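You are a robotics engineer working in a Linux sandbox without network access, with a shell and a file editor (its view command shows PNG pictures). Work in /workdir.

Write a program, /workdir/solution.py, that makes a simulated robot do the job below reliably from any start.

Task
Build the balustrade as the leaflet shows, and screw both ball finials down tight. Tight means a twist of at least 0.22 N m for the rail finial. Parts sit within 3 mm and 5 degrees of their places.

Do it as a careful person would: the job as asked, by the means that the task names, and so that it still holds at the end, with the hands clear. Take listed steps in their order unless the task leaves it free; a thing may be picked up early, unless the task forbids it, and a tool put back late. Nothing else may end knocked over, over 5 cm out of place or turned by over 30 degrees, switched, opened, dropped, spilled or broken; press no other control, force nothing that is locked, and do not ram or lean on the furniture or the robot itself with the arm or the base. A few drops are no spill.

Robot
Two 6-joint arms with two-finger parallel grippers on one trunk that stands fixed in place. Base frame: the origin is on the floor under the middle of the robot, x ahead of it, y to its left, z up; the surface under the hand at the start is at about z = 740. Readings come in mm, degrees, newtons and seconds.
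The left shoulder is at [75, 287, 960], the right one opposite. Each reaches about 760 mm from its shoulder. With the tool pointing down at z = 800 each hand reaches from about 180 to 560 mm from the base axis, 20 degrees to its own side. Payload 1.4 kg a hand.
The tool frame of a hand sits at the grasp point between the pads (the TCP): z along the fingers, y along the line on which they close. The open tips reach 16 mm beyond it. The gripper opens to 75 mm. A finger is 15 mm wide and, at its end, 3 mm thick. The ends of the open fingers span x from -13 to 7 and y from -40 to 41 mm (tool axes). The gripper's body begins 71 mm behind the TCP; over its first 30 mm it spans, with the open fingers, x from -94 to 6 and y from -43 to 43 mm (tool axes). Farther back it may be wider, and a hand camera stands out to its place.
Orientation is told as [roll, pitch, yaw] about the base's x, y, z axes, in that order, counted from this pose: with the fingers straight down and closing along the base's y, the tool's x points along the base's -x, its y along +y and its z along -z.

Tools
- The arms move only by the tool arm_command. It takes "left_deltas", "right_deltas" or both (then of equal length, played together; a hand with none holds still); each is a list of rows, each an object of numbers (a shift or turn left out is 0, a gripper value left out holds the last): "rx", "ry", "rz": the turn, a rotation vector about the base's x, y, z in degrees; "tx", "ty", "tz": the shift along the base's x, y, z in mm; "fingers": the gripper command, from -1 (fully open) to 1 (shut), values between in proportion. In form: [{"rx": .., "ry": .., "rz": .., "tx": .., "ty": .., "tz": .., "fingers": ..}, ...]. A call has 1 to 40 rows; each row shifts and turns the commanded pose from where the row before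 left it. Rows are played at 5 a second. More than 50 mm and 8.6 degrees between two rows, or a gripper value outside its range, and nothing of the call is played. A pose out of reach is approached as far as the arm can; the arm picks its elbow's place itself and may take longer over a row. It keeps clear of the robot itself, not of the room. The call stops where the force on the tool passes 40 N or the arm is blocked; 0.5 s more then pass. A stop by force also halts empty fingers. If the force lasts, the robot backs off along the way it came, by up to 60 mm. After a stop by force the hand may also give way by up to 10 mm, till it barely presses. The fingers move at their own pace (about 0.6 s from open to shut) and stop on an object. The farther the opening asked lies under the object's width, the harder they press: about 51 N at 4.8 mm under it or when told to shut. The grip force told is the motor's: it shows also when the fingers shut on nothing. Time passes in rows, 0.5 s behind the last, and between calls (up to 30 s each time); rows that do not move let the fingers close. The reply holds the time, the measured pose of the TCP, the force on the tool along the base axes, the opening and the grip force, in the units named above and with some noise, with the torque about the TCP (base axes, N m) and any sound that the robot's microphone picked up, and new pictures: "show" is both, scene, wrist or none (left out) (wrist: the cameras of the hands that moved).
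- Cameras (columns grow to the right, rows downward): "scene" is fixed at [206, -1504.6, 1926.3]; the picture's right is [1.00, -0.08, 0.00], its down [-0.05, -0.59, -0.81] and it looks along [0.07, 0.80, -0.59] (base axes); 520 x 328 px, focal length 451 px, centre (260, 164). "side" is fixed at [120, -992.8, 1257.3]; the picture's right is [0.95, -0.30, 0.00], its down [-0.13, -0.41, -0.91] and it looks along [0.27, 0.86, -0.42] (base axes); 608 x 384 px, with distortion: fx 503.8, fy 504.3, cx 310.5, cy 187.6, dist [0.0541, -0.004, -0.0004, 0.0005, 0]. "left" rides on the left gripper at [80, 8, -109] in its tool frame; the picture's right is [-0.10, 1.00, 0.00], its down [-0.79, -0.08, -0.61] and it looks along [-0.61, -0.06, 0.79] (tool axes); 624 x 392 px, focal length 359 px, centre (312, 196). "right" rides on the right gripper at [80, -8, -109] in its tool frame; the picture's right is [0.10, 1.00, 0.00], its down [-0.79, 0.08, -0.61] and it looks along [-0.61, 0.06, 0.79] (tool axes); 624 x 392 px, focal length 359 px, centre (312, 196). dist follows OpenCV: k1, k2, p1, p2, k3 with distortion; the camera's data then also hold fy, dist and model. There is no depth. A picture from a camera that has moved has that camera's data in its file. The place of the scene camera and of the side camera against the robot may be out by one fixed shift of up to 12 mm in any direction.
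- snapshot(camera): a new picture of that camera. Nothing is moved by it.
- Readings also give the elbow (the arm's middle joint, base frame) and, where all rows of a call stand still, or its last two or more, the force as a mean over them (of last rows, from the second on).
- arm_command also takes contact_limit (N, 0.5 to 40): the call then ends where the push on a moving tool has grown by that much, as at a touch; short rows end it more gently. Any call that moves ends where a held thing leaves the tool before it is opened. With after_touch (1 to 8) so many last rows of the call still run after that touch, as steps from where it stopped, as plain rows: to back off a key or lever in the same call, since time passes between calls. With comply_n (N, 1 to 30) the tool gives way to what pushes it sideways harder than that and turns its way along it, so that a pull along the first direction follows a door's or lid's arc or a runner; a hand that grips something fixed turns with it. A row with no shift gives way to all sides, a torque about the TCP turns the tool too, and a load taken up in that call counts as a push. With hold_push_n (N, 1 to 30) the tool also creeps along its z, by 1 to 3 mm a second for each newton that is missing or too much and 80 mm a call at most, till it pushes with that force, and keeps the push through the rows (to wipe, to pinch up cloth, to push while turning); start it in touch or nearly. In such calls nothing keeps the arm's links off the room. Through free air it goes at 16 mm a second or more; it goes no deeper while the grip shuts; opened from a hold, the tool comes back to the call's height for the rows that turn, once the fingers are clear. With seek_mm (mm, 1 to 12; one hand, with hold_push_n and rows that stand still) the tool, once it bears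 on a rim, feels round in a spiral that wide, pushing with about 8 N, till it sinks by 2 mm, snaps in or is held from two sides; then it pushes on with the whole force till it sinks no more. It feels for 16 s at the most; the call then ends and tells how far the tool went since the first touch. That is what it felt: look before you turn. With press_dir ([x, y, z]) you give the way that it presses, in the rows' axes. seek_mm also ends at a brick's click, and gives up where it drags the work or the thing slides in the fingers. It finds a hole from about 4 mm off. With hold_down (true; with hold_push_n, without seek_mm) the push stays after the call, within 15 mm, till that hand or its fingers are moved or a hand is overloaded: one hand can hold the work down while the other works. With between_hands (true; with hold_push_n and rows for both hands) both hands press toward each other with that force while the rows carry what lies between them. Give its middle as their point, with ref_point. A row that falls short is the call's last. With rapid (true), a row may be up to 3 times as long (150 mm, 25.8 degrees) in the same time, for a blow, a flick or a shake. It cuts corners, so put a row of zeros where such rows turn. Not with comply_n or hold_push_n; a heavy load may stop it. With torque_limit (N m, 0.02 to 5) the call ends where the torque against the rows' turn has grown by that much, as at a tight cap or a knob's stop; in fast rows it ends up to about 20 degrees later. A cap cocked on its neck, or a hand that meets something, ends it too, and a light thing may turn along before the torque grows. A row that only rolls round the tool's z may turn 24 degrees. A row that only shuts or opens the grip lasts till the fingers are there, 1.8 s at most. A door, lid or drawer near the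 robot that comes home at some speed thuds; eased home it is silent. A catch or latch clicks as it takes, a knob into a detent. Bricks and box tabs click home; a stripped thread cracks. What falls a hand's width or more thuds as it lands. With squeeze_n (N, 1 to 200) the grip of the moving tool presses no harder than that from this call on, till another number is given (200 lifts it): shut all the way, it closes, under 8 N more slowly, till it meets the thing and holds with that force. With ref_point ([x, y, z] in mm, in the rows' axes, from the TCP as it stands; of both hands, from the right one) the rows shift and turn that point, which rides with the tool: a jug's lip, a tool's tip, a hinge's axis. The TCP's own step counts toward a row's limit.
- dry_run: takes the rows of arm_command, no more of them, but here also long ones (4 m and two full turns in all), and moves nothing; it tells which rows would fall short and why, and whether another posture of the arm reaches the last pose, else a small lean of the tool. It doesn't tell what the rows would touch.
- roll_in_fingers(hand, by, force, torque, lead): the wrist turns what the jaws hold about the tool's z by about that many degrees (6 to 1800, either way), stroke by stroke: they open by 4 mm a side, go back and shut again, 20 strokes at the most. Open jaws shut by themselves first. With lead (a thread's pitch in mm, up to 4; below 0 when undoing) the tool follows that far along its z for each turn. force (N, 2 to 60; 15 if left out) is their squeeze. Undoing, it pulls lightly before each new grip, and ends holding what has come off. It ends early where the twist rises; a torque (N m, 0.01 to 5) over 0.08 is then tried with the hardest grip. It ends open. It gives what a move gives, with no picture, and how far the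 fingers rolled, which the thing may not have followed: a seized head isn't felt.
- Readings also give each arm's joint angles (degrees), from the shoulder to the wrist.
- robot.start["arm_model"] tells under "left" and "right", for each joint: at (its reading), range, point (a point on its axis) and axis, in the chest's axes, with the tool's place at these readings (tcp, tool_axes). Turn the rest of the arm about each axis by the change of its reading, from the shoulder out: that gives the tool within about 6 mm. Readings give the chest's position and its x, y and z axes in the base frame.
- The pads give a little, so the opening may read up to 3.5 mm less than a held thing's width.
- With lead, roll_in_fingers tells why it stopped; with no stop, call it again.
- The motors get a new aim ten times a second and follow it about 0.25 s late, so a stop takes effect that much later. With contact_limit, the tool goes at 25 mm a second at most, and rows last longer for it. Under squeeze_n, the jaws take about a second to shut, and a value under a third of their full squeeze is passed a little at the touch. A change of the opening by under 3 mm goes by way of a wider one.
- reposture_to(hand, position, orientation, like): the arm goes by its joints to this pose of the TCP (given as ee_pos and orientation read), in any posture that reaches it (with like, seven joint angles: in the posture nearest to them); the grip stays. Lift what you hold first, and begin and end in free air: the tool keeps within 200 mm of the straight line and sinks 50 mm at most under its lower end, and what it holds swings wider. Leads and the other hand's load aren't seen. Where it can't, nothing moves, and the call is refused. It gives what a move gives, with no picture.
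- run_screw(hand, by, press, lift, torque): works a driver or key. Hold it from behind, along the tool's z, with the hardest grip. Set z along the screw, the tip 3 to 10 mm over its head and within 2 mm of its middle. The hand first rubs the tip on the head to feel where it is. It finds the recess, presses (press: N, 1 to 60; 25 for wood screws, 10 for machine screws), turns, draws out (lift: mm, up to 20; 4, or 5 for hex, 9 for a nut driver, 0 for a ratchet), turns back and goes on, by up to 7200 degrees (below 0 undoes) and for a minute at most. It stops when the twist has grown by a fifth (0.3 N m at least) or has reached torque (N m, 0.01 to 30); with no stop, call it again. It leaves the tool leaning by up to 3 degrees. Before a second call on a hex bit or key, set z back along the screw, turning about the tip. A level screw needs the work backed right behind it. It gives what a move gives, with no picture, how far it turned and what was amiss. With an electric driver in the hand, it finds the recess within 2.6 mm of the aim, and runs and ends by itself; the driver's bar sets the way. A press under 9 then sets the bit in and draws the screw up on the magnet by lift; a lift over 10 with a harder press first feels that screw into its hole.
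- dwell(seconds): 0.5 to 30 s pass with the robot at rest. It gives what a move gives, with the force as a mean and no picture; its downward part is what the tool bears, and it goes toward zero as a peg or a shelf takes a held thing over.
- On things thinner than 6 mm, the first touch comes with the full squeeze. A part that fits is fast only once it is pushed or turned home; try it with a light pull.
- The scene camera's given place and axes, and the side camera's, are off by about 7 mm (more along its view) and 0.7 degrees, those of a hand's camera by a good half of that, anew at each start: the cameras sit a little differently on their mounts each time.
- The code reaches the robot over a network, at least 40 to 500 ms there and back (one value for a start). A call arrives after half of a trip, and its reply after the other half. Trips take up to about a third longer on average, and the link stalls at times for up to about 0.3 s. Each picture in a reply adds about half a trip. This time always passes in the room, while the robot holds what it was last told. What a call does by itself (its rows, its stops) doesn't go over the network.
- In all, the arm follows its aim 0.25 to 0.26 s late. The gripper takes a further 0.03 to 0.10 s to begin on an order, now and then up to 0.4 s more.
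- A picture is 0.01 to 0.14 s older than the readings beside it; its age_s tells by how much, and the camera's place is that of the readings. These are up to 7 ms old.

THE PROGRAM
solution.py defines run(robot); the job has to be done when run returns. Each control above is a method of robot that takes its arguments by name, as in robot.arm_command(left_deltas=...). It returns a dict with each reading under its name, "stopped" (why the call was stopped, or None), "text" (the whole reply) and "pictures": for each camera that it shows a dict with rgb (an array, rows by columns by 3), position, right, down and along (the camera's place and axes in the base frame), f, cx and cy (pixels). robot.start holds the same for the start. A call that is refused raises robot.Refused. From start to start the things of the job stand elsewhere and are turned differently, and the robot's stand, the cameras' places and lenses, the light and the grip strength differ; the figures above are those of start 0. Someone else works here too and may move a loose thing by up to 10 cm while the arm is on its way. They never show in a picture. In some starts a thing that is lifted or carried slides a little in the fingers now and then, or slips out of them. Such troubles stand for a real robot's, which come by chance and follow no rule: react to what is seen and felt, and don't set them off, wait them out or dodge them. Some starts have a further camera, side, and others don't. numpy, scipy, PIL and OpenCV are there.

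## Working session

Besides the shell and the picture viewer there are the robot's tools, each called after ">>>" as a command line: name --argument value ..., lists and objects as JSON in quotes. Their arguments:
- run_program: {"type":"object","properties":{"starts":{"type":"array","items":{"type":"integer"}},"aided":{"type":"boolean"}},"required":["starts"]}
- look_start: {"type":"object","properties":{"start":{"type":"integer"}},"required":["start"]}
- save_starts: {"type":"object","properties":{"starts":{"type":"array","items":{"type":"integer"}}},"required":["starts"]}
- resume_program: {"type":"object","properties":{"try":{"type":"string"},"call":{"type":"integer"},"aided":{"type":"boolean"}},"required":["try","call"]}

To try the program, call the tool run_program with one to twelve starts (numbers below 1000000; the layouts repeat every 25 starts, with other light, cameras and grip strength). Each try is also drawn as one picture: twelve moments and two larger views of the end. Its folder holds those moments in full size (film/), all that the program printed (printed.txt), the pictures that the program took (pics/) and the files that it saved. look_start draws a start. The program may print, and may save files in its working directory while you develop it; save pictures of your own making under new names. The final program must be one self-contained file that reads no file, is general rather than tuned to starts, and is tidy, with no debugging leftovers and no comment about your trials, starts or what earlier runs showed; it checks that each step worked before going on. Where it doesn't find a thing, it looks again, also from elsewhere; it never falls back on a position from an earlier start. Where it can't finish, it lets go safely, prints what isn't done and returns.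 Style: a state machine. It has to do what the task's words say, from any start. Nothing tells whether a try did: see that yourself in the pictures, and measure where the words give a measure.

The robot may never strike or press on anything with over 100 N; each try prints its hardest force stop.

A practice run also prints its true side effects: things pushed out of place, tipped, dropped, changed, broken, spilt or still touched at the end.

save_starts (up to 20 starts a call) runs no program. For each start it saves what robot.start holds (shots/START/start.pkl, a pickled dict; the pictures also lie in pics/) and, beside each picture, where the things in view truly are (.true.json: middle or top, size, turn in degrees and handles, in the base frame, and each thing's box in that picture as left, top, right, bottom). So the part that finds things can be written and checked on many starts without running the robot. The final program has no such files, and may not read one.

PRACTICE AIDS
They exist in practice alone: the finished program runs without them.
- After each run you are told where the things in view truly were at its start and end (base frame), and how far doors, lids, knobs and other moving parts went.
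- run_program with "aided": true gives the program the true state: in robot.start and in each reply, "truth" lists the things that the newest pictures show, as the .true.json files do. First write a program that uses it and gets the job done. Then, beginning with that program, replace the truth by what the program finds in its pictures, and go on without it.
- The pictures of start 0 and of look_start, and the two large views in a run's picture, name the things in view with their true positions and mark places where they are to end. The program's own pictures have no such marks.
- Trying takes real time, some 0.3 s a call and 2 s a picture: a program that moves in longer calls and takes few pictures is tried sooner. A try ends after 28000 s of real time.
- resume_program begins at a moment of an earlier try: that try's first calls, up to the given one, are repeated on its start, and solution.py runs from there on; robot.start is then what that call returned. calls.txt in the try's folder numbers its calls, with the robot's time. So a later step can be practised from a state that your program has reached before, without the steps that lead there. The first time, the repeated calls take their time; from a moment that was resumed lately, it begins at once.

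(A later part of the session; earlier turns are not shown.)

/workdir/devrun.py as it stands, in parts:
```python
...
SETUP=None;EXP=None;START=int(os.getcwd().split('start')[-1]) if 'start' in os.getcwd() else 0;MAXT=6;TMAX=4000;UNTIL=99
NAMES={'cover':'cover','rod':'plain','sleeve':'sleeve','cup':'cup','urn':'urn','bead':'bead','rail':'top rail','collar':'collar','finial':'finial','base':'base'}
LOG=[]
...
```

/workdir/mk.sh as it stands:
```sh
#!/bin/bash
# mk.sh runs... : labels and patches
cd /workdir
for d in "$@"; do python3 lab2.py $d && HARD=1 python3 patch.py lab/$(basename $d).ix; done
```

>>> run_program --starts '[100,102,107,115,108,116,121,104,105,113,110,122]' --aided true

```text
start 100: the program ran to its end; ended at 948 s after 315 calls; force stops 0; side effects: none; picture: runs/016_start100/film.png
truly, at the start (base frame, mm): balustrade base middle [389.0, -48.0, 844.0], turned 93.0 degrees; post foot cover middle [319.0, 243.0, 764.0], turned 120.0 degrees; post foot cover middle [211.0, 284.0, 764.0], turned 46.0 degrees; plain baluster middle [454.0, 360.0, 837.0], turned -85.0 degrees; plain baluster middle [459.0, 300.0, 837.0], turned -85.0 degrees; plain baluster middle [464.0, 241.0, 837.0], turned -85.0 degrees; baluster sleeve middle [558.0, 90.0, 763.0], turned -71.0 degrees; baluster cup middle [313.0, 430.0, 755.0], turned -69.0 degrees; baluster sleeve middle [184.0, -18.0, 763.0], turned -103.0 degrees; baluster bead middle [522.0, -15.0, 756.0], turned -40.0 degrees; baluster bead middle [493.0, -277.0, 771.0], turned 75.0 degrees; slim urn middle [482.0, -354.0, 786.0], turned 59.0 degrees; top rail middle [258.0, -14.0, 771.0], turned -84.0 degrees; finial collar middle [240.0, -275.0, 761.0], turned -90.0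 degrees; finial collar middle [240.0, -345.0, 761.0], turned -90.0 degrees; rail finial middle [367.0, -490.0, 763.0], turned -150.0 degrees
truly, at the end (base frame, mm): balustrade base middle [389.0, -48.0, 844.0], turned 93.0 degrees; post foot cover middle [319.0, 243.0, 764.0], turned 120.0 degrees; post foot cover middle [211.0, 284.0, 764.0], turned 46.0 degrees; plain baluster middle [454.0, 360.0, 837.0], turned -85.0 degrees; plain baluster middle [459.0, 300.0, 837.0], turned -85.0 degrees; plain baluster middle [464.0, 241.0, 837.0], turned -85.0 degrees; baluster sleeve middle [558.0, 90.0, 763.0], turned -71.0 degrees; baluster cup middle [313.0, 430.0, 755.0], turned -69.0 degrees; baluster sleeve middle [184.0, -18.0, 763.0], turned -103.0 degrees; baluster bead middle [522.0, -15.0, 756.0], turned -40.0 degrees; baluster bead middle [493.0, -277.0, 771.0], turned 75.0 degrees; slim urn middle [482.0, -354.0, 786.0], turned 59.0 degrees; top rail middle [389.0, -48.0, 919.0], turned -87.0 degrees; finial collar middle [383.0, 77.0, 934.0], turned -32.0 degrees; finial collar middle [240.0, -345.0, 761.0], turned -90.0 degrees; rail finial middle [367.0, -490.0, 763.0], turned -150.0 degrees
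filled 3 troubles 2 cpu 18

start 102: the program ran to its end; ended at 928 s after 301 calls; force stops 0; side effects: bal finial1 is still touched; picture: runs/016_start102/film.png
truly, at the start (base frame, mm): balustrade base middle [515.0, -37.0, 844.0], turned -91.0 degrees; post foot cover middle [586.0, 258.0, 749.0], turned -110.0 degrees; post foot cover middle [386.0, 70.0, 749.0], turned -48.0 degrees; plain baluster middle [498.0, 355.0, 837.0], turned -88.0 degrees; plain baluster middle [500.0, 295.0, 837.0], turned -88.0 degrees; plain baluster middle [501.0, 235.0, 837.0], turned -88.0 degrees; baluster sleeve middle [578.0, 327.0, 763.0], turned 3.0 degrees; baluster cup middle [410.0, 273.0, 770.0], turned -93.0 degrees; baluster sleeve middle [315.0, 194.0, 778.0], turned 123.0 degrees; baluster bead middle [378.0, -191.0, 756.0], turned 163.0 degrees; baluster bead middle [578.0, -364.0, 756.0], turned -78.0 degrees; slim urn middle [371.0, -274.0, 786.0], turned 13.0 degrees; top rail middle [303.0, -28.0, 771.0], turned -89.0 degrees; finial collar middle [369.0, -50.0, 746.0], turned -81.0 degrees; finial collar middle [381.0, -134.0, 746.0], turned -89.0 degrees; rail finial middle [301.0, -364.0, 778.0], turned 162.0 degrees
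truly, at the end (base frame, mm): balustrade base middle [494.0, -37.0, 844.0], turned -100.0 degrees; post foot cover middle [586.0, 258.0, 749.0], turned -110.0 degrees; post foot cover middle [386.0, 70.0, 749.0], turned -48.0 degrees; plain baluster middle [498.0, 355.0, 837.0], turned -88.0 degrees; plain baluster middle [500.0, 295.0, 837.0], turned -88.0 degrees; plain baluster middle [501.0, 235.0, 837.0], turned -88.0 degrees; baluster sleeve middle [578.0, 327.0, 763.0], turned 3.0 degrees; baluster cup middle [410.0, 273.0, 770.0], turned -93.0 degrees; baluster sleeve middle [315.0, 194.0, 778.0], turned 123.0 degrees; baluster bead middle [378.0, -191.0, 756.0], turned 163.0 degrees; baluster bead middle [578.0, -364.0, 756.0], turned -78.0 degrees; slim urn middle [371.0, -274.0, 786.0], turned 13.0 degrees; top rail middle [494.0, -37.0, 919.0], turned -100.0 degrees; finial collar middle [369.0, -50.0, 746.0], turned -81.0 degrees; finial collar middle [474.0, -161.0, 934.0], turned 15.0 degrees; rail finial middle [301.0, -364.0, 778.0], turned 162.0 degrees
filled 3 troubles 3 cpu 16

start 107: the program ran to its end; ended at 968 s after 297 calls; force stops 0; side effects: none; picture: runs/016_start107/film.png
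truly, at the start (base frame, mm): balustrade base middle [500.0, 60.0, 844.0], turned -90.0 degrees; post foot cover middle [371.0, 531.0, 749.0], turned -112.0 degrees; post foot cover middle [373.0, 308.0, 764.0], turned -3.0 degrees; plain baluster middle [510.0, 425.0, 837.0], turned -90.0 degrees; plain baluster middle [510.0, 365.0, 837.0], turned -90.0 degrees; plain baluster middle [510.0, 305.0, 837.0], turned -90.0 degrees; baluster sleeve middle [405.0, 124.0, 763.0], turned 174.0 degrees; baluster cup middle [394.0, 207.0, 755.0], turned 18.0 degrees; baluster sleeve middle [380.0, 47.0, 763.0], turned -94.0 degrees; baluster bead middle [363.0, -174.0, 771.0], turned -98.0 degrees; baluster bead middle [480.0, -150.0, 771.0], turned -157.0 degrees; slim urn middle [515.0, -343.0, 786.0], turned 26.0 degrees; top rail middle [311.0, 77.0, 771.0], turned -89.0 degrees; finial collar middle [350.0, -405.0, 746.0], turned 36.0 degrees; finial collar middle [290.0, -245.0, 761.0], turned -90.0 degrees; rail finial middle [238.0, -322.0, 763.0], turned -173.0 degrees
truly, at the end (base frame, mm): balustrade base middle [498.0, 59.0, 844.0], turned -91.0 degrees; post foot cover middle [371.0, 531.0, 749.0], turned -112.0 degrees; post foot cover middle [373.0, 308.0, 764.0], turned -3.0 degrees; plain baluster middle [510.0, 425.0, 837.0], turned -90.0 degrees; plain baluster middle [510.0, 365.0, 837.0], turned -90.0 degrees; plain baluster middle [510.0, 305.0, 837.0], turned -90.0 degrees; baluster sleeve middle [405.0, 124.0, 763.0], turned 174.0 degrees; baluster cup middle [394.0, 207.0, 755.0], turned 18.0 degrees; baluster sleeve middle [380.0, 47.0, 763.0], turned -94.0 degrees; baluster bead middle [363.0, -174.0, 771.0], turned -98.0 degrees;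 baluster bead middle [480.0, -150.0, 771.0], turned -157.0 degrees; slim urn middle [515.0, -343.0, 786.0], turned 26.0 degrees; top rail middle [498.0, 59.0, 919.0], turned 89.0 degrees; finial collar middle [497.0, -67.0, 934.0], turned 65.0 degrees; finial collar middle [290.0, -245.0, 761.0], turned -90.0 degrees; rail finial middle [497.0, -66.0, 963.0], turned -105.0 degrees
filled 3 troubles 1 cpu 14

start 115: the program ran to its end; ended at 259 s after 105 calls; force stops 0; side effects: none; picture: runs/016_start115/film.png
truly, at the start (base frame, mm): balustrade base middle [400.0, -90.0, 844.0], turned -90.0 degrees; post foot cover middle [281.0, 239.0, 764.0], turned -119.0 degrees; post foot cover middle [391.0, 379.0, 749.0], turned 8.0 degrees; plain baluster middle [410.0, 275.0, 837.0], turned -90.0 degrees; plain baluster middle [410.0, 215.0, 837.0], turned -90.0 degrees; plain baluster middle [410.0, 155.0, 837.0], turned -90.0 degrees; baluster sleeve middle [215.0, 197.0, 778.0], turned -54.0 degrees; baluster cup middle [199.0, 362.0, 755.0], turned 50.0 degrees; baluster sleeve middle [310.0, 82.0, 763.0], turned -5.0 degrees; baluster bead middle [291.0, -282.0, 771.0], turned -46.0 degrees; baluster bead middle [219.0, -567.0, 756.0], turned 43.0 degrees; slim urn middle [288.0, -416.0, 786.0], turned -179.0 degrees; top rail middle [205.0, -95.0, 771.0], turned -94.0 degrees; finial collar middle [190.0, -325.0, 761.0], turned -90.0 degrees; finial collar middle [190.0, -395.0, 761.0], turned -90.0 degrees; rail finial middle [230.0, -501.0, 778.0], turned -97.0 degrees
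truly, at the end (base frame, mm): balustrade base middle [400.0, -90.0, 844.0], turned -90.0 degrees; post foot cover middle [281.0, 239.0, 764.0], turned -119.0 degrees; post foot cover middle [391.0, 379.0, 749.0], turned 8.0 degrees; plain baluster middle [410.0, 275.0, 837.0], turned -90.0 degrees; plain baluster middle [410.0, 215.0, 837.0], turned -90.0 degrees; plain baluster middle [410.0, 155.0, 837.0], turned -90.0 degrees; baluster sleeve middle [215.0, 197.0, 778.0], turned -54.0 degrees; baluster cup middle [199.0, 362.0, 755.0], turned 50.0 degrees; baluster sleeve middle [310.0, 82.0, 763.0], turned -5.0 degrees; baluster bead middle [291.0, -282.0, 771.0], turned -46.0 degrees; baluster bead middle [219.0, -567.0, 756.0], turned 43.0 degrees; slim urn middle [288.0, -416.0, 786.0], turned -179.0 degrees; top rail middle [205.0, -95.0, 771.0], turned -94.0 degrees; finial collar middle [190.0, -325.0, 761.0], turned -90.0 degrees; finial collar middle [190.0, -395.0, 761.0], turned -90.0 degrees; rail finial middle [230.0, -501.0, 778.0], turned -97.0 degrees
filled 0 troubles 6 cpu 11

start 108: the program ran to its end; ended at 902 s after 382 calls; force stops 0; side effects: none; picture: runs/016_start108/film.png
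truly, at the start (base frame, mm): balustrade base middle [665.0, 35.0, 844.0], turned -25.0 degrees; post foot cover middle [675.0, 257.0, 757.0], turned 104.0 degrees; post foot cover middle [382.0, 481.0, 749.0], turned -136.0 degrees; plain baluster middle [626.0, 371.0, 837.0], turned -95.0 degrees; plain baluster middle [620.0, 311.0, 837.0], turned -95.0 degrees; plain baluster middle [614.0, 251.0, 837.0], turned -95.0 degrees; baluster sleeve middle [520.0, 234.0, 778.0], turned 59.0 degrees; baluster cup middle [442.0, 386.0, 770.0], turned -149.0 degrees; baluster sleeve middle [349.0, -14.0, 763.0], turned 160.0 degrees; baluster bead middle [487.0, -160.0, 756.0], turned 15.0 degrees; baluster bead middle [556.0, -373.0, 771.0], turned -49.0 degrees; slim urn middle [452.0, -467.0, 771.0], turned -7.0 degrees; top rail middle [422.0, -11.0, 771.0], turned -89.0 degrees; finial collar middle [390.0, -452.0, 746.0], turned -13.0 degrees; finial collar middle [390.0, -295.0, 761.0], turned -90.0 degrees; rail finial middle [364.0, -390.0, 778.0], turned -84.0 degrees
truly, at the end (base frame, mm): balustrade base middle [595.0, 78.0, 844.0], turned -32.0 degrees; post foot cover middle [677.0, 260.0, 756.0], turned 99.0 degrees; post foot cover middle [382.0, 486.0, 749.0], turned -135.0 degrees; plain baluster middle [646.0, 46.0, 837.0], turned -103.0 degrees; plain baluster middle [544.0, 110.0, 837.0], turned -93.0 degrees; plain baluster middle [595.0, 78.0, 837.0], turned -80.0 degrees; baluster sleeve middle [518.0, 244.0, 778.0], turned 58.0 degrees; baluster cup middle [442.0, 397.0, 770.0], turned -150.0 degrees; baluster sleeve middle [349.0, -14.0, 763.0], turned 160.0 degrees; baluster bead middle [487.0, -160.0, 756.0], turned 15.0 degrees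; baluster bead middle [556.0, -373.0, 771.0], turned -49.0 degrees; slim urn middle [452.0, -467.0, 771.0], turned -7.0 degrees; top rail middle [604.0, -218.0, 764.0], turned -135.0 degrees; finial collar middle [390.0, -452.0, 746.0], turned -13.0 degrees; finial collar middle [390.0, -295.0, 761.0], turned -90.0 degrees; rail finial middle [364.0, -390.0, 778.0], turned -84.0 degrees
filled 3 troubles 0 cpu 46

start 116: the program ran to its end; ended at 1157 s after 422 calls; force stops 0; side effects: bal baluster1 is still touched; bal finial0 is still touched; picture: runs/016_start116/film.png
truly, at the start (base frame, mm): balustrade base middle [600.0, -27.0, 844.0], turned 27.0 degrees; post foot cover middle [642.0, 292.0, 749.0], turned -133.0 degrees; post foot cover middle [388.0, 421.0, 749.0], turned 43.0 degrees; plain baluster middle [560.0, 325.0, 837.0], turned -90.0 degrees; plain baluster middle [560.0, 265.0, 837.0], turned -90.0 degrees; plain baluster middle [560.0, 205.0, 837.0], turned -90.0 degrees; baluster sleeve middle [358.0, 229.0, 778.0], turned 60.0 degrees; baluster cup middle [293.0, 399.0, 755.0], turned 35.0 degrees; baluster sleeve middle [459.0, 419.0, 763.0], turned -65.0 degrees; baluster bead middle [562.0, -280.0, 771.0], turned -96.0 degrees; baluster bead middle [490.0, -240.0, 771.0], turned 43.0 degrees; slim urn middle [339.0, -498.0, 771.0], turned -137.0 degrees; top rail middle [379.0, -33.0, 771.0], turned -94.0 degrees; finial collar middle [299.0, -193.0, 746.0], turned -116.0 degrees; finial collar middle [340.0, -345.0, 761.0], turned -90.0 degrees; rail finial middle [498.0, -568.0, 756.0], turned -156.0 degrees
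truly, at the end (base frame, mm): balustrade base middle [505.0, -37.0, 844.0], turned 62.0 degrees; post foot cover middle [642.0, 292.0, 749.0], turned -133.0 degrees; post foot cover middle [388.0, 421.0, 749.0], turned 43.0 degrees; plain baluster middle [533.0, 16.0, 837.0], turned -122.0 degrees; plain baluster middle [136.0, 509.0, 1096.0], turned -26.0 degrees; plain baluster middle [505.0, -37.0, 837.0], turned -64.0 degrees; baluster sleeve middle [358.0, 229.0, 778.0], turned 60.0 degrees; baluster cup middle [293.0, 399.0, 755.0], turned 35.0 degrees; baluster sleeve middle [459.0, 419.0, 763.0], turned -65.0 degrees; baluster bead middle [562.0, -280.0, 771.0], turned -96.0 degrees; baluster bead middle [525.0, -333.0, 771.0], turned 41.0 degrees; slim urn middle [339.0, -498.0, 771.0], turned -137.0 degrees; top rail middle [505.0, -36.0, 919.0], turned -118.0 degrees; finial collar middle [299.0, -193.0, 746.0], turned -116.0 degrees; finial collar middle [447.0, -148.0, 934.0], turned 31.0 degrees; rail finial middle [447.0, -148.0, 964.0], turned 22.0 degrees
filled 6 troubles 1 cpu 33

start 121: the program ran to its end; ended at 1152 s after 428 calls; force stops 0; side effects: bal finial0 is still touched; picture: runs/016_start121/film.png
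truly, at the start (base frame, mm): balustrade base middle [702.0, 96.0, 844.0], turned 168.0 degrees; post foot cover middle [507.0, 317.0, 764.0], turned 74.0 degrees; post foot cover middle [627.0, 449.0, 749.0], turned -130.0 degrees; plain baluster middle [560.0, 475.0, 837.0], turned -90.0 degrees; plain baluster middle [560.0, 415.0, 837.0], turned -90.0 degrees; plain baluster middle [560.0, 355.0, 837.0], turned -90.0 degrees; baluster sleeve middle [259.0, 426.0, 751.0], turned 89.0 degrees; baluster cup middle [468.0, 581.0, 755.0], turned 156.0 degrees; baluster sleeve middle [406.0, 363.0, 778.0], turned -142.0 degrees; baluster bead middle [594.0, -257.0, 756.0], turned 119.0 degrees; baluster bead middle [279.0, -99.0, 771.0], turned -45.0 degrees; slim urn middle [316.0, -305.0, 786.0], turned 52.0 degrees; top rail middle [360.0, 114.0, 771.0], turned -90.0 degrees; finial collar middle [296.0, 137.0, 746.0], turned -156.0 degrees; finial collar middle [416.0, -366.0, 746.0], turned 13.0 degrees; rail finial middle [434.0, 31.0, 763.0], turned 125.0 degrees
truly, at the end (base frame, mm): balustrade base middle [499.0, 126.0, 844.0], turned 117.0 degrees; post foot cover middle [279.0, 82.0, 749.0], turned 122.0 degrees; post foot cover middle [627.0, 449.0, 749.0], turned -130.0 degrees; plain baluster middle [472.0, 180.0, 837.0], turned -57.0 degrees; plain baluster middle [527.0, 73.0, 837.0], turned -131.0 degrees; plain baluster middle [499.0, 126.0, 837.0], turned -56.0 degrees; baluster sleeve middle [259.0, 426.0, 751.0], turned 89.0 degrees; baluster cup middle [468.0, 581.0, 755.0], turned 156.0 degrees; baluster sleeve middle [405.0, 366.0, 778.0], turned -142.0 degrees; baluster bead middle [594.0, -257.0, 756.0], turned 119.0 degrees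; baluster bead middle [279.0, -99.0, 771.0], turned -45.0 degrees; slim urn middle [316.0, -305.0, 786.0], turned 52.0 degrees; top rail middle [499.0, 126.0, 919.0], turned -62.0 degrees; finial collar middle [441.0, 238.0, 934.0], turned 145.0 degrees; finial collar middle [416.0, -366.0, 746.0], turned 13.0 degrees; rail finial middle [442.0, 238.0, 963.0], turned 139.0 degrees
filled 6 troubles 0 cpu 29

start 104: the program ran to its end; ended at 1151 s after 381 calls; force stops 0; side effects: bal finial0 is still touched; picture: runs/016_start104/film.png
truly, at the start (base frame, mm): balustrade base middle [558.0, 55.0, 844.0], turned 13.0 degrees; post foot cover middle [324.0, 437.0, 764.0], turned -100.0 degrees; post foot cover middle [310.0, 285.0, 764.0], turned 99.0 degrees; plain baluster middle [519.0, 406.0, 837.0], turned -91.0 degrees; plain baluster middle [517.0, 346.0, 837.0], turned -91.0 degrees; plain baluster middle [516.0, 286.0, 837.0], turned -91.0 degrees; baluster sleeve middle [596.0, 429.0, 763.0], turned -174.0 degrees; baluster cup middle [440.0, 308.0, 770.0], turned -147.0 degrees; baluster sleeve middle [556.0, 501.0, 763.0], turned 173.0 degrees; baluster bead middle [278.0, -431.0, 756.0], turned 102.0 degrees; baluster bead middle [394.0, -391.0, 756.0], turned -12.0 degrees; slim urn middle [434.0, -92.0, 771.0], turned -133.0 degrees; top rail middle [326.0, 50.0, 771.0], turned -83.0 degrees; finial collar middle [288.0, -185.0, 761.0], turned -90.0 degrees; finial collar middle [288.0, -255.0, 761.0], turned -90.0 degrees; rail finial middle [510.0, -361.0, 778.0], turned -46.0 degrees
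truly, at the end (base frame, mm): balustrade base middle [518.0, 84.0, 844.0], turned 30.0 degrees; post foot cover middle [324.0, 437.0, 764.0], turned -100.0 degrees; post foot cover middle [310.0, 285.0, 764.0], turned 99.0 degrees; plain baluster middle [569.0, 114.0, 837.0], turned -72.0 degrees; plain baluster middle [466.0, 54.0, 837.0], turned -118.0 degrees; plain baluster middle [518.0, 84.0, 837.0], turned -108.0 degrees; baluster sleeve middle [596.0, 429.0, 763.0], turned -174.0 degrees; baluster cup middle [440.0, 308.0, 770.0], turned -147.0 degrees; baluster sleeve middle [556.0, 501.0, 763.0], turned 173.0 degrees; baluster bead middle [278.0, -431.0, 756.0], turned 102.0 degrees; baluster bead middle [394.0, -391.0, 756.0], turned -12.0 degrees; slim urn middle [434.0, -92.0, 771.0], turned -133.0 degrees; top rail middle [517.0, 84.0, 919.0], turned 30.0 degrees; finial collar middle [288.0, -185.0, 761.0], turned -90.0 degrees; finial collar middle [410.0, 22.0, 934.0], turned 1.0 degrees; rail finial middle [410.0, 21.0, 963.0], turned 14.0 degrees
filled 6 troubles 0 cpu 20

start 105: the program ran to its end; ended at 818 s after 328 calls; force stops 0; side effects: none; picture: runs/016_start105/film.png
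truly, at the start (base frame, mm): balustrade base middle [512.0, -145.0, 844.0], turned -93.0 degrees; post foot cover middle [383.0, 156.0, 764.0], turned -19.0 degrees; post foot cover middle [315.0, 317.0, 749.0], turned 70.0 degrees; plain baluster middle [508.0, 213.0, 837.0], turned -93.0 degrees; plain baluster middle [505.0, 153.0, 837.0], turned -93.0 degrees; plain baluster middle [503.0, 93.0, 837.0], turned -93.0 degrees; baluster sleeve middle [258.0, -18.0, 763.0], turned 169.0 degrees; baluster cup middle [407.0, 307.0, 758.0], turned 178.0 degrees; baluster sleeve middle [503.0, 47.0, 778.0], turned -172.0 degrees; baluster bead middle [468.0, -344.0, 771.0], turned 172.0 degrees; baluster bead middle [375.0, -597.0, 756.0], turned -57.0 degrees; slim urn middle [443.0, -640.0, 771.0], turned -127.0 degrees; top rail middle [319.0, -148.0, 771.0], turned -92.0 degrees; finial collar middle [290.0, -375.0, 761.0], turned -90.0 degrees; finial collar middle [394.0, -265.0, 746.0], turned 176.0 degrees; rail finial middle [542.0, -524.0, 778.0], turned 37.0 degrees
truly, at the end (base frame, mm): balustrade base middle [512.0, -145.0, 844.0], turned -93.0 degrees; post foot cover middle [435.0, 93.0, 764.0], turned -17.0 degrees; post foot cover middle [315.0, 317.0, 749.0], turned 70.0 degrees; plain baluster middle [507.0, 217.0, 837.0], turned -92.0 degrees; plain baluster middle [512.0, -145.0, 837.0], turned -140.0 degrees; plain baluster middle [503.0, 97.0, 837.0], turned -92.0 degrees; baluster sleeve middle [258.0, -18.0, 763.0], turned 169.0 degrees; baluster cup middle [360.0, 81.0, 770.0], turned -50.0 degrees; baluster sleeve middle [505.0, 51.0, 778.0], turned -171.0 degrees; baluster bead middle [468.0, -344.0, 771.0], turned 172.0 degrees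; baluster bead middle [375.0, -597.0, 756.0], turned -57.0 degrees; slim urn middle [443.0, -640.0, 771.0], turned -127.0 degrees; top rail middle [319.0, -148.0, 771.0], turned -92.0 degrees; finial collar middle [290.0, -375.0, 761.0], turned -90.0 degrees; finial collar middle [394.0, -265.0, 746.0], turned 176.0 degrees; rail finial middle [542.0, -524.0, 778.0], turned 37.0 degrees
filled 1 troubles 3 cpu 61

start 113: the program ran to its end; ended at 1155 s after 402 calls; force stops 0; side effects: none; picture: runs/016_start113/film.png
truly, at the start (base frame, mm): balustrade base middle [450.0, -40.0, 844.0], turned -90.0 degrees; post foot cover middle [366.0, 382.0, 764.0], turned -166.0 degrees; post foot cover middle [210.0, 387.0, 761.0], turned 75.0 degrees; plain baluster middle [451.0, 337.0, 837.0], turned -87.0 degrees; plain baluster middle [454.0, 277.0, 837.0], turned -87.0 degrees; plain baluster middle [457.0, 217.0, 837.0], turned -87.0 degrees; baluster sleeve middle [495.0, 179.0, 778.0], turned 13.0 degrees; baluster cup middle [542.0, 252.0, 755.0], turned 25.0 degrees; baluster sleeve middle [331.0, 210.0, 778.0], turned -134.0 degrees; baluster bead middle [287.0, -505.0, 756.0], turned -13.0 degrees; baluster bead middle [214.0, -170.0, 756.0], turned 50.0 degrees; slim urn middle [533.0, -316.0, 762.0], turned 75.0 degrees; top rail middle [273.0, -11.0, 761.0], turned -122.0 degrees; finial collar middle [240.0, -275.0, 761.0], turned -90.0 degrees; finial collar middle [240.0, -345.0, 761.0], turned -90.0 degrees; rail finial middle [446.0, -237.0, 778.0], turned 69.0 degrees
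truly, at the end (base frame, mm): balustrade base middle [450.0, -40.0, 844.0], turned -90.0 degrees; post foot cover middle [366.0, 382.0, 764.0], turned -166.0 degrees; post foot cover middle [210.0, 387.0, 761.0], turned 75.0 degrees; plain baluster middle [449.0, -40.0, 837.0], turned -69.0 degrees; plain baluster middle [454.0, 277.0, 837.0], turned -87.0 degrees; plain baluster middle [457.0, 217.0, 837.0], turned -87.0 degrees; baluster sleeve middle [495.0, 179.0, 778.0], turned 13.0 degrees; baluster cup middle [449.0, -41.0, 795.0], turned 54.0 degrees; baluster sleeve middle [331.0, 210.0, 778.0], turned -134.0 degrees; baluster bead middle [287.0, -505.0, 756.0], turned -13.0 degrees; baluster bead middle [214.0, -170.0, 756.0], turned 50.0 degrees; slim urn middle [450.0, -41.0, 841.0], turned 119.0 degrees; top rail middle [450.0, -40.0, 919.0], turned -90.0 degrees; finial collar middle [449.0, -165.0, 934.0], turned -179.0 degrees; finial collar middle [450.0, 84.0, 934.0], turned 72.0 degrees; rail finial middle [449.0, 85.0, 964.0], turned -76.0 degrees
filled 7 troubles 0 cpu 26

start 110: the program ran to its end; ended at 928 s after 387 calls; force stops 0; side effects: none; picture: runs/016_start110/film.png
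truly, at the start (base frame, mm): balustrade base middle [574.0, -68.0, 844.0], turned -26.0 degrees; post foot cover middle [389.0, 217.0, 764.0], turned -72.0 degrees; post foot cover middle [438.0, 374.0, 749.0], turned 136.0 degrees; plain baluster middle [560.0, 275.0, 837.0], turned -90.0 degrees; plain baluster middle [560.0, 215.0, 837.0], turned -90.0 degrees; plain baluster middle [560.0, 155.0, 837.0], turned -90.0 degrees; baluster sleeve middle [330.0, 120.0, 778.0], turned 172.0 degrees; baluster cup middle [479.0, 225.0, 770.0], turned -96.0 degrees; baluster sleeve middle [633.0, 208.0, 752.0], turned 93.0 degrees; baluster bead middle [477.0, -186.0, 760.0], turned -160.0 degrees; baluster bead middle [553.0, -491.0, 771.0], turned 13.0 degrees; slim urn middle [560.0, -332.0, 786.0], turned -176.0 degrees; top rail middle [360.0, -90.0, 771.0], turned -90.0 degrees; finial collar middle [479.0, -549.0, 746.0], turned 65.0 degrees; finial collar middle [340.0, -395.0, 761.0], turned -90.0 degrees; rail finial middle [298.0, -267.0, 763.0], turned 130.0 degrees
truly, at the end (base frame, mm): balustrade base middle [521.0, -67.0, 844.0], turned -49.0 degrees; post foot cover middle [389.0, 217.0, 764.0], turned -72.0 degrees; post foot cover middle [438.0, 374.0, 749.0], turned 136.0 degrees; plain baluster middle [560.0, 275.0, 837.0], turned -90.0 degrees; plain baluster middle [521.0, -67.0, 837.0], turned -87.0 degrees; plain baluster middle [560.0, -113.0, 837.0], turned -139.0 degrees; baluster sleeve middle [560.0, -113.0, 803.0], turned -178.0 degrees; baluster cup middle [521.0, -66.0, 795.0], turned -146.0 degrees; baluster sleeve middle [633.0, 208.0, 752.0], turned 93.0 degrees; baluster bead middle [477.0, -186.0, 760.0], turned -160.0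 degrees; baluster bead middle [560.0, -113.0, 842.0], turned 83.0 degrees; slim urn middle [520.0, -67.0, 841.0], turned -142.0 degrees; top rail middle [521.0, -67.0, 919.0], turned -50.0 degrees; finial collar middle [602.0, -162.0, 934.0], turned 75.0 degrees; finial collar middle [439.0, 27.0, 934.0], turned -103.0 degrees; rail finial middle [298.0, -267.0, 763.0], turned 130.0 degrees
filled 8 troubles 0 cpu 29

start 122: the program ran to its end; ended at 905 s after 363 calls; force stops 0; side effects: bal collar0 is still touched; picture: runs/016_start122/film.png
truly, at the start (base frame, mm): balustrade base middle [464.0, 18.0, 844.0], turned -92.0 degrees; post foot cover middle [324.0, 418.0, 764.0], turned 11.0 degrees; post foot cover middle [239.0, 323.0, 764.0], turned -91.0 degrees; plain baluster middle [460.0, 375.0, 837.0], turned -90.0 degrees; plain baluster middle [460.0, 315.0, 837.0], turned -90.0 degrees; plain baluster middle [460.0, 255.0, 837.0], turned -90.0 degrees; baluster sleeve middle [253.0, 170.0, 751.0], turned -180.0 degrees; baluster cup middle [182.0, 232.0, 762.0], turned -80.0 degrees; baluster sleeve middle [185.0, 458.0, 763.0], turned 30.0 degrees; baluster bead middle [362.0, -437.0, 756.0], turned -82.0 degrees; baluster bead middle [431.0, -202.0, 771.0], turned 47.0 degrees; slim urn middle [258.0, -465.0, 771.0], turned 121.0 degrees; top rail middle [329.0, 31.0, 749.0], turned -94.0 degrees; finial collar middle [194.0, -60.0, 746.0], turned 167.0 degrees; finial collar middle [240.0, -295.0, 761.0], turned -90.0 degrees; rail finial middle [325.0, -355.0, 778.0], turned -97.0 degrees
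truly, at the end (base frame, mm): balustrade base middle [464.0, 18.0, 844.0], turned -92.0 degrees; post foot cover middle [324.0, 418.0, 764.0], turned 11.0 degrees; post foot cover middle [239.0, 323.0, 764.0], turned -91.0 degrees; plain baluster middle [460.0, 375.0, 837.0], turned -90.0 degrees; plain baluster middle [464.0, 18.0, 837.0], turned -50.0 degrees; plain baluster middle [467.0, 78.0, 837.0], turned -135.0 degrees; baluster sleeve middle [380.0, -278.0, 778.0], turned -122.0 degrees; baluster cup middle [464.0, 18.0, 795.0], turned 155.0 degrees; baluster sleeve middle [467.0, 78.0, 803.0], turned 116.0 degrees; baluster bead middle [362.0, -437.0, 756.0], turned -82.0 degrees; baluster bead middle [467.0, 78.0, 842.0], turned 64.0 degrees; slim urn middle [465.0, 18.0, 841.0], turned 148.0 degrees; top rail middle [464.0, 18.0, 919.0], turned -92.0 degrees; finial collar middle [192.0, -62.0, 789.0], turned 168.0 degrees; finial collar middle [461.0, -107.0, 934.0], turned -86.0 degrees; rail finial middle [325.0, -355.0, 778.0], turned -97.0 degrees
filled 8 troubles 0 cpu 28
```

```bash
cd /workdir; (nohup ./mk.sh runs/016_start* > /tmp/mk.log 2>&1 &); for s in 100 102 107; do echo == $s; cut -c1-1500 runs/016_start$s/dev.txt | grep -v "^  " | sed 's/ The microphone heard//g'; done; tail -qn1 net/*3.log
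```

```text
== 100
137/55 PICK rail R30 [258. -14. 770.] t0  e [-0.3  0.1 -0.4] gap 35.9
195/76 FIT x0 drop0 load [-0.2  0.   5.1] e [ 0.4 -2.1 -0.8] seen ['no', 'no'] entry true [-1.   0.1] z222 t0 rel true [0. 0.] z180 t0
221/90 CHECK look None true [0. 0.] z179 t0 Step 6: the rail is in place.
243/98 PICK collar L45 [ 240. -275.  761.] t0  Trouble: the left arm was held up: out of reach.
291/116 PICK collar L50 [ 241. -275.  761.] t0  e [-1.5  1.4 -0.2] gap 33.2
323/130 FIT x-125 drop0 load [ 7.   0.  13.6] e [-0.6  4.1  0.4] seen ['no'] ORACLE [ 2.2  0.  -3.2] entry true [-0.1  0.6] z219 t1 rel true [-0.1  0.6] z194 t1
329/134 CHECK look 193.0 true [-0.1  0.6] z194 t0 Step 7: the collar is in place.
352/143 PICK finial R50 [ 234. -403.  778.] t0  e [nan nan nan] gap 33.8
395/158 FIT x-125 drop0 load [2.9 0.  4.6] e [nan nan nan] seen ['no'] entry true [-0.1  0.6] z194 t0 rel true [-0.1  0.6] z194 t0
401/162 CHECK look 230.3 true [-0.1  0.6] z194 t0 Step 8: the finial is in place.
948/315 TIGHTEN |0.05 194 -32 |0.09 194 -32 |0.07 194 -32 |0.05 194 -32 |0.06 194 -32 |0.08 194 -32 |0.09 194 -32 |0.10 194 -32 |0.09 194 -32 |0.09 194 -32 |0.08 194 -32 |0.09 194 -32 |0.08 194 -32 |0.18 194 -32 |0.22 194 -32 |0.25 194 -32 |0.14 194 -32 |0.13 194 -32 |0.14 194 -32 |0.14 194 -32 |0.16 194 -32 |0.14 194 -32 look 223.6 true [-0.1  0.6] z194 t0 Trouble: the finial is not tight yet.
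== 102
147/57 PLACE_BASE tow left -1 [-29.   8.] [513.6 -37.2  89.1] -> [499.3 -30.5  82.3] F [-5.  1.] [ 1. -3.  0.] F [-5.  2.] [-1. -3.  0.] F [-5.  2.] [-1. -3.  0.] now [498.3 -34.5  82.2]
189/73 PICK rail R35 [303. -29. 771.] t0  e [-0.5 -0.5 -0. ] gap 35.9
242/94 FIT x0 drop0 load [1.2 0.  6. ] e [ 0.4 -1.6  0.6] seen ['no', 'no'] entry true [0.9 1.1] z219 t0 rel true [1.  0.1] z180 t1
285/110 CHECK look None true [1.  0.1] z179 t0 Step 6: the rail is in place.
303/119 PICK collar R45 [ 381. -134.  746.] t0  e [0.  0.4 0.1] gap 33.4
348/136 FIT x-125 drop0 load [ 4.6  0.  12.5] e [ 0.3 -0.8 -0.7] seen ['no'] entry true [-0.9 -2.5] z219 t0 rel true [-0.  -1.4] z194 t0
354/140 CHECK look 194.1 true [-0.  -1.4] z194 t0 Step 7: the collar is in place.
377/150 PICK finial R50 [ 375. -504.  763.] t0  e [nan nan nan] gap 34.0
413/163 FIT x-125 drop0 load [1.8 0.  3.7] e [nan nan nan] seen ['no'] entry true [-0.  -1.4] z194 t0 rel true [-0.  -1.4] z194 t0
419/167 CHECK look 230.0 true [-0.  -1.4] z194 t0 Step 8: the finial is in place.
830/268 TIGHTEN |0.03 194 16 |0.08 194 16 |0.07 194 16 |0.09 194 16 |0.07 194 16 |0.06 194 16 |0.07 194 16 |0.07 194 16 |0.06 194 16 |0.06 194 16 |0.06 194 17 |0.10 194 17 |0.06 194 17 |0.10 194 17 |0.08 194 17 |0.26 194 17 |0.23 194 17 |0.31 194 17 Trouble: the right arm was held up: stopped in row 37 (right hand): the held thing left the tool; the commanded pose is now the measured one.
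880/285 TIGHTEN |0.02 194 14 Trouble: the right arm was held up: stopped in row 23 (right hand): the held thing left the tool; the commanded pose is now the measured one.
927/301 TIGHTEN |0.07 194 14 Trouble: the right arm was held up: stopped in row 30 (right hand): the held thing left the tool; the commanded pose is now the measured one.
== 107
156/60 PICK rail L-20 [311.  76. 771.] t0  e [ 0.6 -0.7  0.3] gap 35.9
214/81 FIT x0 drop0 load [-0.7 -0.   3.9] e [1.1 0.3 0.6] seen ['no', 'no'] entry true [-1.  0.] z221 t0 WIGGLE 2 6.0 rel true [ 1. -0.] z179 t0
256/97 CHECK look None true [ 1. -0.] z179 t0 Step 6: the rail is in place.
286/109 PICK collar R45 [ 350. -405.  746.] t0  e [-0.6 -0.4 -0.1] gap 33.1
318/123 FIT x-125 drop0 load [ 4.6  0.  12.5] e [ 0.3  1.  -0.4] seen ['no'] entry true [-1.  0.] z216 t1 rel true [-1.  0.] z194 t0
325/127 CHECK look 193.8 true [0. 0.] z194 t0 Step 7: the collar is in place.
360/140 PICK finial L55 [ 238. -322.  763.] t0  e [0.9 0.6 0. ] gap 33.6
401/156 FIT x-125 drop0 load [4.4 0.  8.3] e [ 1.4  0.3 -0.1] seen ['no'] entry true [0. 0.] z194 t0 rel true [0. 0.] z194 t0
408/160 CHECK look 230.1 true [0. 0.] z194 t0 Step 8: the finial is in place.
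968/297 TIGHTEN |0.03 230 -179 |0.12 230 47 |0.08 229 -89 |0.05 229 140 |0.09 228 8 |0.11 228 -126 |0.11 227 101 |0.10 227 -35 |0.08 226 -169 |0.09 226 59 |0.12 225 -75 |0.09 225 152 |0.11 225 16 |0.08 224 -116 |0.12 224 111 |0.09 223 -23 |0.14 223 -97 |0.04 223 -100 |0.06 223 -102 |0.03 223 -102 |0.16 223 -103 |0.06 223 -103 |0.08 223 -104 |0.13 223 -104 |0.18 223 -105 look 222.6 true [ 0.  -1.2] z223 t0 Trouble: the finial is not tight yet.
done 10202
done 17539
```

```bash
cd /workdir && sed -i "s/'finial':'finial'/'finial':'rail finial'/" devrun.py; for s in 116 121 104 113; do echo == $s; cut -c1-900 runs/016_start$s/dev.txt | grep -v "^  " | grep -v CHECK | sed 's/ The microphone heard//g'; done
```

```text
== 116
117/46 PICK bead R-35 [ 490. -239.  772.] t0 REST Trouble: the bead is gone.
165/63 PICK finial L-40 [ 477. -176.  754.] t80 REST e [nan nan nan] gap 33.6
204/76 SET_DOWN load [ 0.8  0.  14.6] e [nan nan nan] seen ['no'] rel 
244/93 PLACE_BASE tow left -1 [-45. -78.] [600.6 -25.8  26.8] -> [544.5 -85.8  36.5] F [-3. -4.] [ 9. 11. -1.] F [-3. -6.] [ 3.  2. -1.] F [-3. -6.] [ 9.  8. -1.] F [-4. -7.] [-0. -1. -1.] F [-4. -7.] [-0. -1. -1.] now [548.8 -85.3  34.5]
278/110 PLACE_BASE tow left 1 [-92.  92.] [548.5 -85.4  34.6] -> [504.7 -34.9  64. ] F [-4.  4.] [4. 2. 1.] F [-4.  4.] [5. 4. 1.] F [-5.  3.] [4. 4. 1.] F [-5.  3.] [2. 3. 1.] F [-6.  3.] [-0. -0.  1.] F [-6.  3.] [-0. -0.  1.] now [505.9 -35.2  62.3]
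298/119 PICK rod L70 [561. 326. 837.] t0  e [ 0.4 -0.1 -0.2] gap 10.8
329/132 FIT x60 drop0 load [40.4  0.  16.1] e [0.4 0.6 0.1] seen ['no', 'no'] entry true [0.8 0.6] z126 t0 rel true [-0.1  0.2] z97 t0
355/145 PICK rod L70 [561. 206. 837.] t0  e [ 0.6 -0.1 -0. ] gap 10.8
391/160 FIT x0 drop0 load [40.7  0.  15.6] e [-0.4  0.8  0.2] seen ['no', 'no'] entry  rel true [-0.5  0.9] z97 t0
418/173 PICK rod L70 [560. 266. 837.] t0  e [0.1 0.  0. ] gap 10.8
452/188 FIT x-60 drop0 load [39.   0.  15.7] e [-0.1 -0.4  0.1] seen ['no', 'no'] entry  rel true [ 0.1 -0.2] z97 t0
567/226 PICK rail R35 [366. -32. 771.] t0  e [-1.5  0.7  0.2] gap 35.8
619/248 FIT x0 drop0 load [ 0.5 -0.   6.9] e [ 0.  -0.  -0.6] seen ['no', 'no'] entry true [0. 0.] z222 t0 rel true [0. 0.] z179 t0
680/274 PICK collar R50 [ 340. -345.  761.] t0  e [ 0.3  1.2 -0. ] gap 33.2
720/290 FIT x-125 drop0 load [ 5.1  0.  12.1] e [-0.6 -0.1  0.8] seen ['no'] entry true [-0.7 -2.3] z219 t1 rel true [ 0.2 -1.8] z194 t0
746/302 PICK finial R-40 [ 499. -567.  756.] t78 REST e [-0.3  0.7 -0.3] gap 34.0
781/315 SET_DOWN load [-2.4  0.  10.1] e [0.4 2.2 2.3] seen ['no'] ORACLE [ 3.2  0.  -0.3] rel 
798/323 PICK finial R50 [ 380. -300.  778.] t0  e [1.1 1.3 0.1] gap 34.0
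835/337 FIT x-125 drop0 load [2.6 0.  4.9] e [0.9 2.  0.4] seen ['no'] entry true [ 0.2 -1.8] z194 t0 rel true [-0.2 -0.9] z194 t0
|0.05 230 109 |0.05 230 -25 |0.08 229 -160 |0.07 229 65 |0.11 228 -70 |0.09 228 156 |0.08 227 21 |0.11 227 -114 |0.08 226 111 |0.05 226 -24 |0.11 225 -158 |0.07 225 67 |0.07 225 -69 |0.09 224 157 |0.12 224 22 Traceback (most recent call last):
RuntimeError: time

== 121
120/50 PICK cover L0 [506. 318. 764.] t0 REST e [ 0.2  1.4 -0.1] gap 48.4
152/63 SET_DOWN load [ 2.3  0.  11.2] e [-2.3  2.1  0.9] seen ['no'] ORACLE [ 3.1  0.  -0.8] rel 
211/85 PLACE_BASE tow right -1 [-127.  127.] [702.2  97.3 -12.1] -> [562.4 190.9 -28.7] F [-4.  4.] [ 15. -12.   1.] F [-5.  4.] [14. -9.  1.] F [-6.  5.] [-5.  8.  1.] F [-6.  4.] [ 7. -4.  2.] F [-7.  4.] [ 9. -7.  0.] F [-8.  5.] [-3.  2.  0.] F [-7.  5.] [ 13. -15.  -0.] F [-8.  6.] [ 13. -14.  -0.] now [586.9 177.7 -24.3]
262/102 PLACE_BASE tow right -1 [-26.  15.] [587.7 178.6 -24.3] -> [561.1 192.3 -24.9] F [-4.  2.] [ 9. -4.  1.] F [-5.  3.] [ 20. -10.   1.] F [-7.  3.] [14. -8.  1.] now [584.4 179.6 -24. ]
298/120 PLACE_BASE tow left 1 [-92. -92.] [582.1 181.1 -23.9] -> [529.5 138.5 -53.2] F [-4. -4.] [ 5. -3.  3.] F [-5. -3.] [ 5. -3.  3.] F [-6. -3.] [ 3. -2.  3.] F [-7. -2.] [ 2. -3.  2.] F [-7. -2.] [-1. -5.  2.] F [-7. -2.] [-2. -5.  2.] now [528.8 133.2 -51. ]
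329/135 PLACE_BASE tow left 1 [-53. -14.] [528.2 132.9 -50.9] -> [496.9 132.9 -62.8] F [-5. -1.] [ 2. -5.  2.] F [-5. -1.] [ 1. -6.  2.] F [-6.  0.] [-1. -7.  2.] now [499.2 127.1 -62.8]
349/144 PICK rod L70 [560. 417. 837.] t0  e [ 0.7 -1.2 -0.2] gap 10.8
391/161 FIT x60 drop0 load [40.   0.  16.2] e [-1.   0.6 -0. ] seen ['no', 'no'] entry true [0.8 0.4] z126 t0 rel true [-0.1  0.9] z97 t0
423/176 PICK rod L70 [559. 357. 837.] t0  e [ 0.1 -1.1  0. ] gap 10.8
457/191 FIT x0 drop0 load [40.7  0.  15.8] e [0.  1.3 1.5] seen ['no', 'no'] entry  rel true [0. 0.] z97 t0
485/205 PICK rod L70 [560. 477. 837.] t0  e [1.2 0.4 0. ] gap 10.8
526/221 FIT x-60 drop0 load [40.3 -0.  15.5] e [0.2 1.  1.1] seen ['no', 'no'] entry  rel true [-0.4  0.5] z97 t0
556/236 PICK rail L30 [352. 114. 772.] t0  e [-0.9  0.   0.4] gap 36.0
606/257 FIT x0 drop0 load [ 0.5 -0.   4.6] e [-0.5  1.6  0.4] seen ['no', 'no'] entry true [0.5 0.9] z219 t0 rel true [0.5 0.9] z179 t0
650/280 PICK collar L10 [301. 196. 746.] t0  e [-0.7 -0.3  0.2] gap 33.2
683/294 FIT x-125 drop0 load [ 3.7  0.  13.4] e [0.6 0.9 0.5] seen ['no'] entry true [-1.1 -0.8] z216 t0 rel true [-1.1 -0.8] z194 t0
710/307 PICK finial L50 [434.  31. 763.] t0  e [-0.3  0.2  0.1] gap 34.1
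745/321 FIT x-125 drop0 load [2.4 0.  4.3] e [1.1 2.3 0.8] seen ['no'] entry true [-1.1 -0.8] z194 t0 rel true [-1.1 -0.8] z194 t0
|0.02 230 65 |0.07 230 -86 |0.14 229 122 |0.10 229 -31 |0.06 228 176 |0.10 227 24 |0.10 227 -129 |0.14 226 80 |0.11 226 -71 |0.09 225 137 |0.11 225 -14 |0.07 224 -165 |0.07 224 43 |0.09 223 -110 |0.19 223 142 |0.20 223 141 |0.19 223 140 |0.20 223 139 Traceback (most recent call last):
RuntimeError: time

== 104
153/59 PLACE_BASE tow left 1 [-64.  64.] [558.6  55.3  12.9] -> [510.5  80.9  31.8] F [-4.  4.] [3. 2. 1.] F [-4.  4.] [3. 4. 0.] F [-5.  3.] [3. 5. 0.] F [-5.  3.] [2. 3. 0.] F [-6.  3.] [2. 3. 0.] now [518.5  84.2  30. ]
174/68 PICK rod L70 [519. 406. 837.] t0  e [1.1 0.9 0.2] gap 10.9
218/85 FIT x60 drop0 load [40.3  0.  16.9] e [ 0.5 -0.5  0.1] seen ['no', 'no'] entry true [-1.3 -0.4] z125 t0 rel true [-1.3 -0.4] z97 t0
246/98 PICK rod L70 [516. 286. 838.] t0  e [ 0.6 -0.2  0.5] gap 10.9
280/111 FIT x0 drop0 load [41.   0.  16.3] e [ 0.2 -0.6  0.6] seen ['no', 'no'] entry  rel true [-0.5 -0.9] z97 t0
307/124 PICK rod L70 [518. 346. 837.] t0  e [ 0.9 -0.   0.3] gap 10.9
340/137 FIT x-60 drop0 load [39.9  0.  16.5] e [ 0.6 -1.3  0.2] seen ['no', 'no'] entry  rel true [-0.5 -0.8] z97 t0
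404/159 PICK rail L35 [325.  50. 772.] t0  e [-0.9 -0.2  0.5] gap 36.0
462/181 FIT x0 drop0 load [1.2 0.  3.7] e [-0.2 -0.7  0.4] seen ['no', 'no'] entry true [0.5 0.9] z222 t0 rel true [-0.9  0.5] z180 t0
535/209 PICK collar L55 [ 288. -255.  761.] t0  e [-1.5  0.4  0.1] gap 33.3
573/224 FIT x-125 drop0 load [ 4.8  0.  12.1] e [ 0.   0.  -0.2] seen ['no'] entry true [0.5 0.3] z219 t0 rel true [0.5 0.3] z194 t0
609/239 PICK finial R50 [ 511. -361.  778.] t0  e [ 0.7  0.1 -0.1] gap 34.0
650/254 FIT x-125 drop0 load [2. 0. 4.] e [-0.1  1.4 -0.2] seen ['no'] entry true [0.5 0.3] z194 t0 rel true [0.5 0.3] z194 t0
|0.08 230 -77 |0.04 230 149 |0.13 229 14 |0.06 229 -121 |0.09 228 103 |0.08 228 -30 |0.09 227 -164 |0.07 227 61 |0.06 226 -74 |0.08 226 151 |0.08 225 18 |0.05 225 -115 |0.06 224 111 |0.07 224 -22 |0.08 224 -156 |0.09 223 73 |0.17 223 17 |0.13 223 17 |0.14 223 16 |0.18 223 15 |0.11 223 14 Traceback (most recent call last):
RuntimeError: time

== 113
131/51 PICK rod L70 [452. 336. 837.] t0  e [ 1.2 -0.7 -0.3] gap 10.8
167/65 FIT x0 drop0 load [40.5  0.  15.3] e [ 2.   0.3 -0.2] seen ['no', 'no'] entry true [-1. -1.] z127 t0 rel true [-1.  0.] z97 t1
194/77 PICK cup L50 [544. 252. 755.] t0  e [ 2.4  0.5 -0.2] gap 36.2
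238/95 FIT x0 drop30 load [0.9 0.  7.7] e [ 0.2  1.5 -0.3] seen ['no'] entry true [3. 1.] z197 t0 rel true [ 1. -1.] z81 t1
275/110 PICK urn R105 [ 536. -316.  762.] t83 REST e [ 3.1 -0.1 -0.3] gap 44.2
314/123 SET_DOWN load [ 2.7  0.  -0.5] e [ 1.  -1.2  0.5] seen ['no'] rel 
333/133 PICK urn R55 [ 378. -374.  777.] t73 REST e [ 3.1 -3.4  0.8] gap 44.0
367/146 SET_DOWN load [1.6 0.  2.8] e [ 1.3 -1.8  1.6] seen ['no'] rel 
406/157 PICK urn R55 [401. 201. 786.] t0  e [0.7 0.9 0.1] gap 43.8
451/176 FIT x0 drop0 load [1.1 0.  3. ] e [ 2.2 -1.3  1. ] seen ['no'] entry true [ 4. -1.] z213 t1 rel true [ 2. -0.] z101 t2
500/192 PICK rail R30 [274. -12. 761.] t0  e [-0.4 -1.2 -0.1] gap 35.8
558/213 FIT x0 drop0 load [ 4.5  0.  12.8] e [-0.  -1.2  0.9] seen ['no', 'no'] entry true [-1.  1.] z220 t0 rel true [0. 0.] z179 t0
607/237 PICK collar R40 [ 241. -346.  761.] t0  e [ 1.1 -1.2 -0.3] gap 33.5
646/251 FIT x-125 drop0 load [ 4.6  0.  13. ] e [ 0.7 -0.6 -0.2] seen ['no'] entry true [2. 1.] z217 t0 rel true [1. 0.] z194 t0
674/264 PICK collar R-10 [ 241. -276.  761.] t0  e [ 0.9 -0.3  0. ] gap 33.8
710/277 FIT x125 drop0 load [ 2.8  0.  12.6] e [ 0.6 -0.   0.5] seen ['no'] entry true [ 1. -1.] z216 t0 rel true [ 0. -1.] z194 t0
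743/292 PICK finial R50 [ 446. -239.  778.] t0  e [ 1.4 -1.8  0.2] gap 34.0
787/308 FIT x-125 drop0 load [1.8 0.  3.6] e [-0.7 -2.2  1.3] seen ['no'] ORACLE [ 0.4  0.  -2.6] entry true [1. 0.] z194 t0 rel true [1. 0.] z194 t0
|0.03 230 -9 |0.07 230 -143 |0.06 229 84 |0.04 229 -50 |0.07 228 175 |0.07 228 40 |0.10 227 -94 |0.08 227 133 |0.07 226 1 |0.04 226 -133 |0.07 225 91 |0.09 225 -43 |0.07 225 -175 |0.07 224 55 |0.07 224 -77 Traceback (most recent call last):
RuntimeError: time
```

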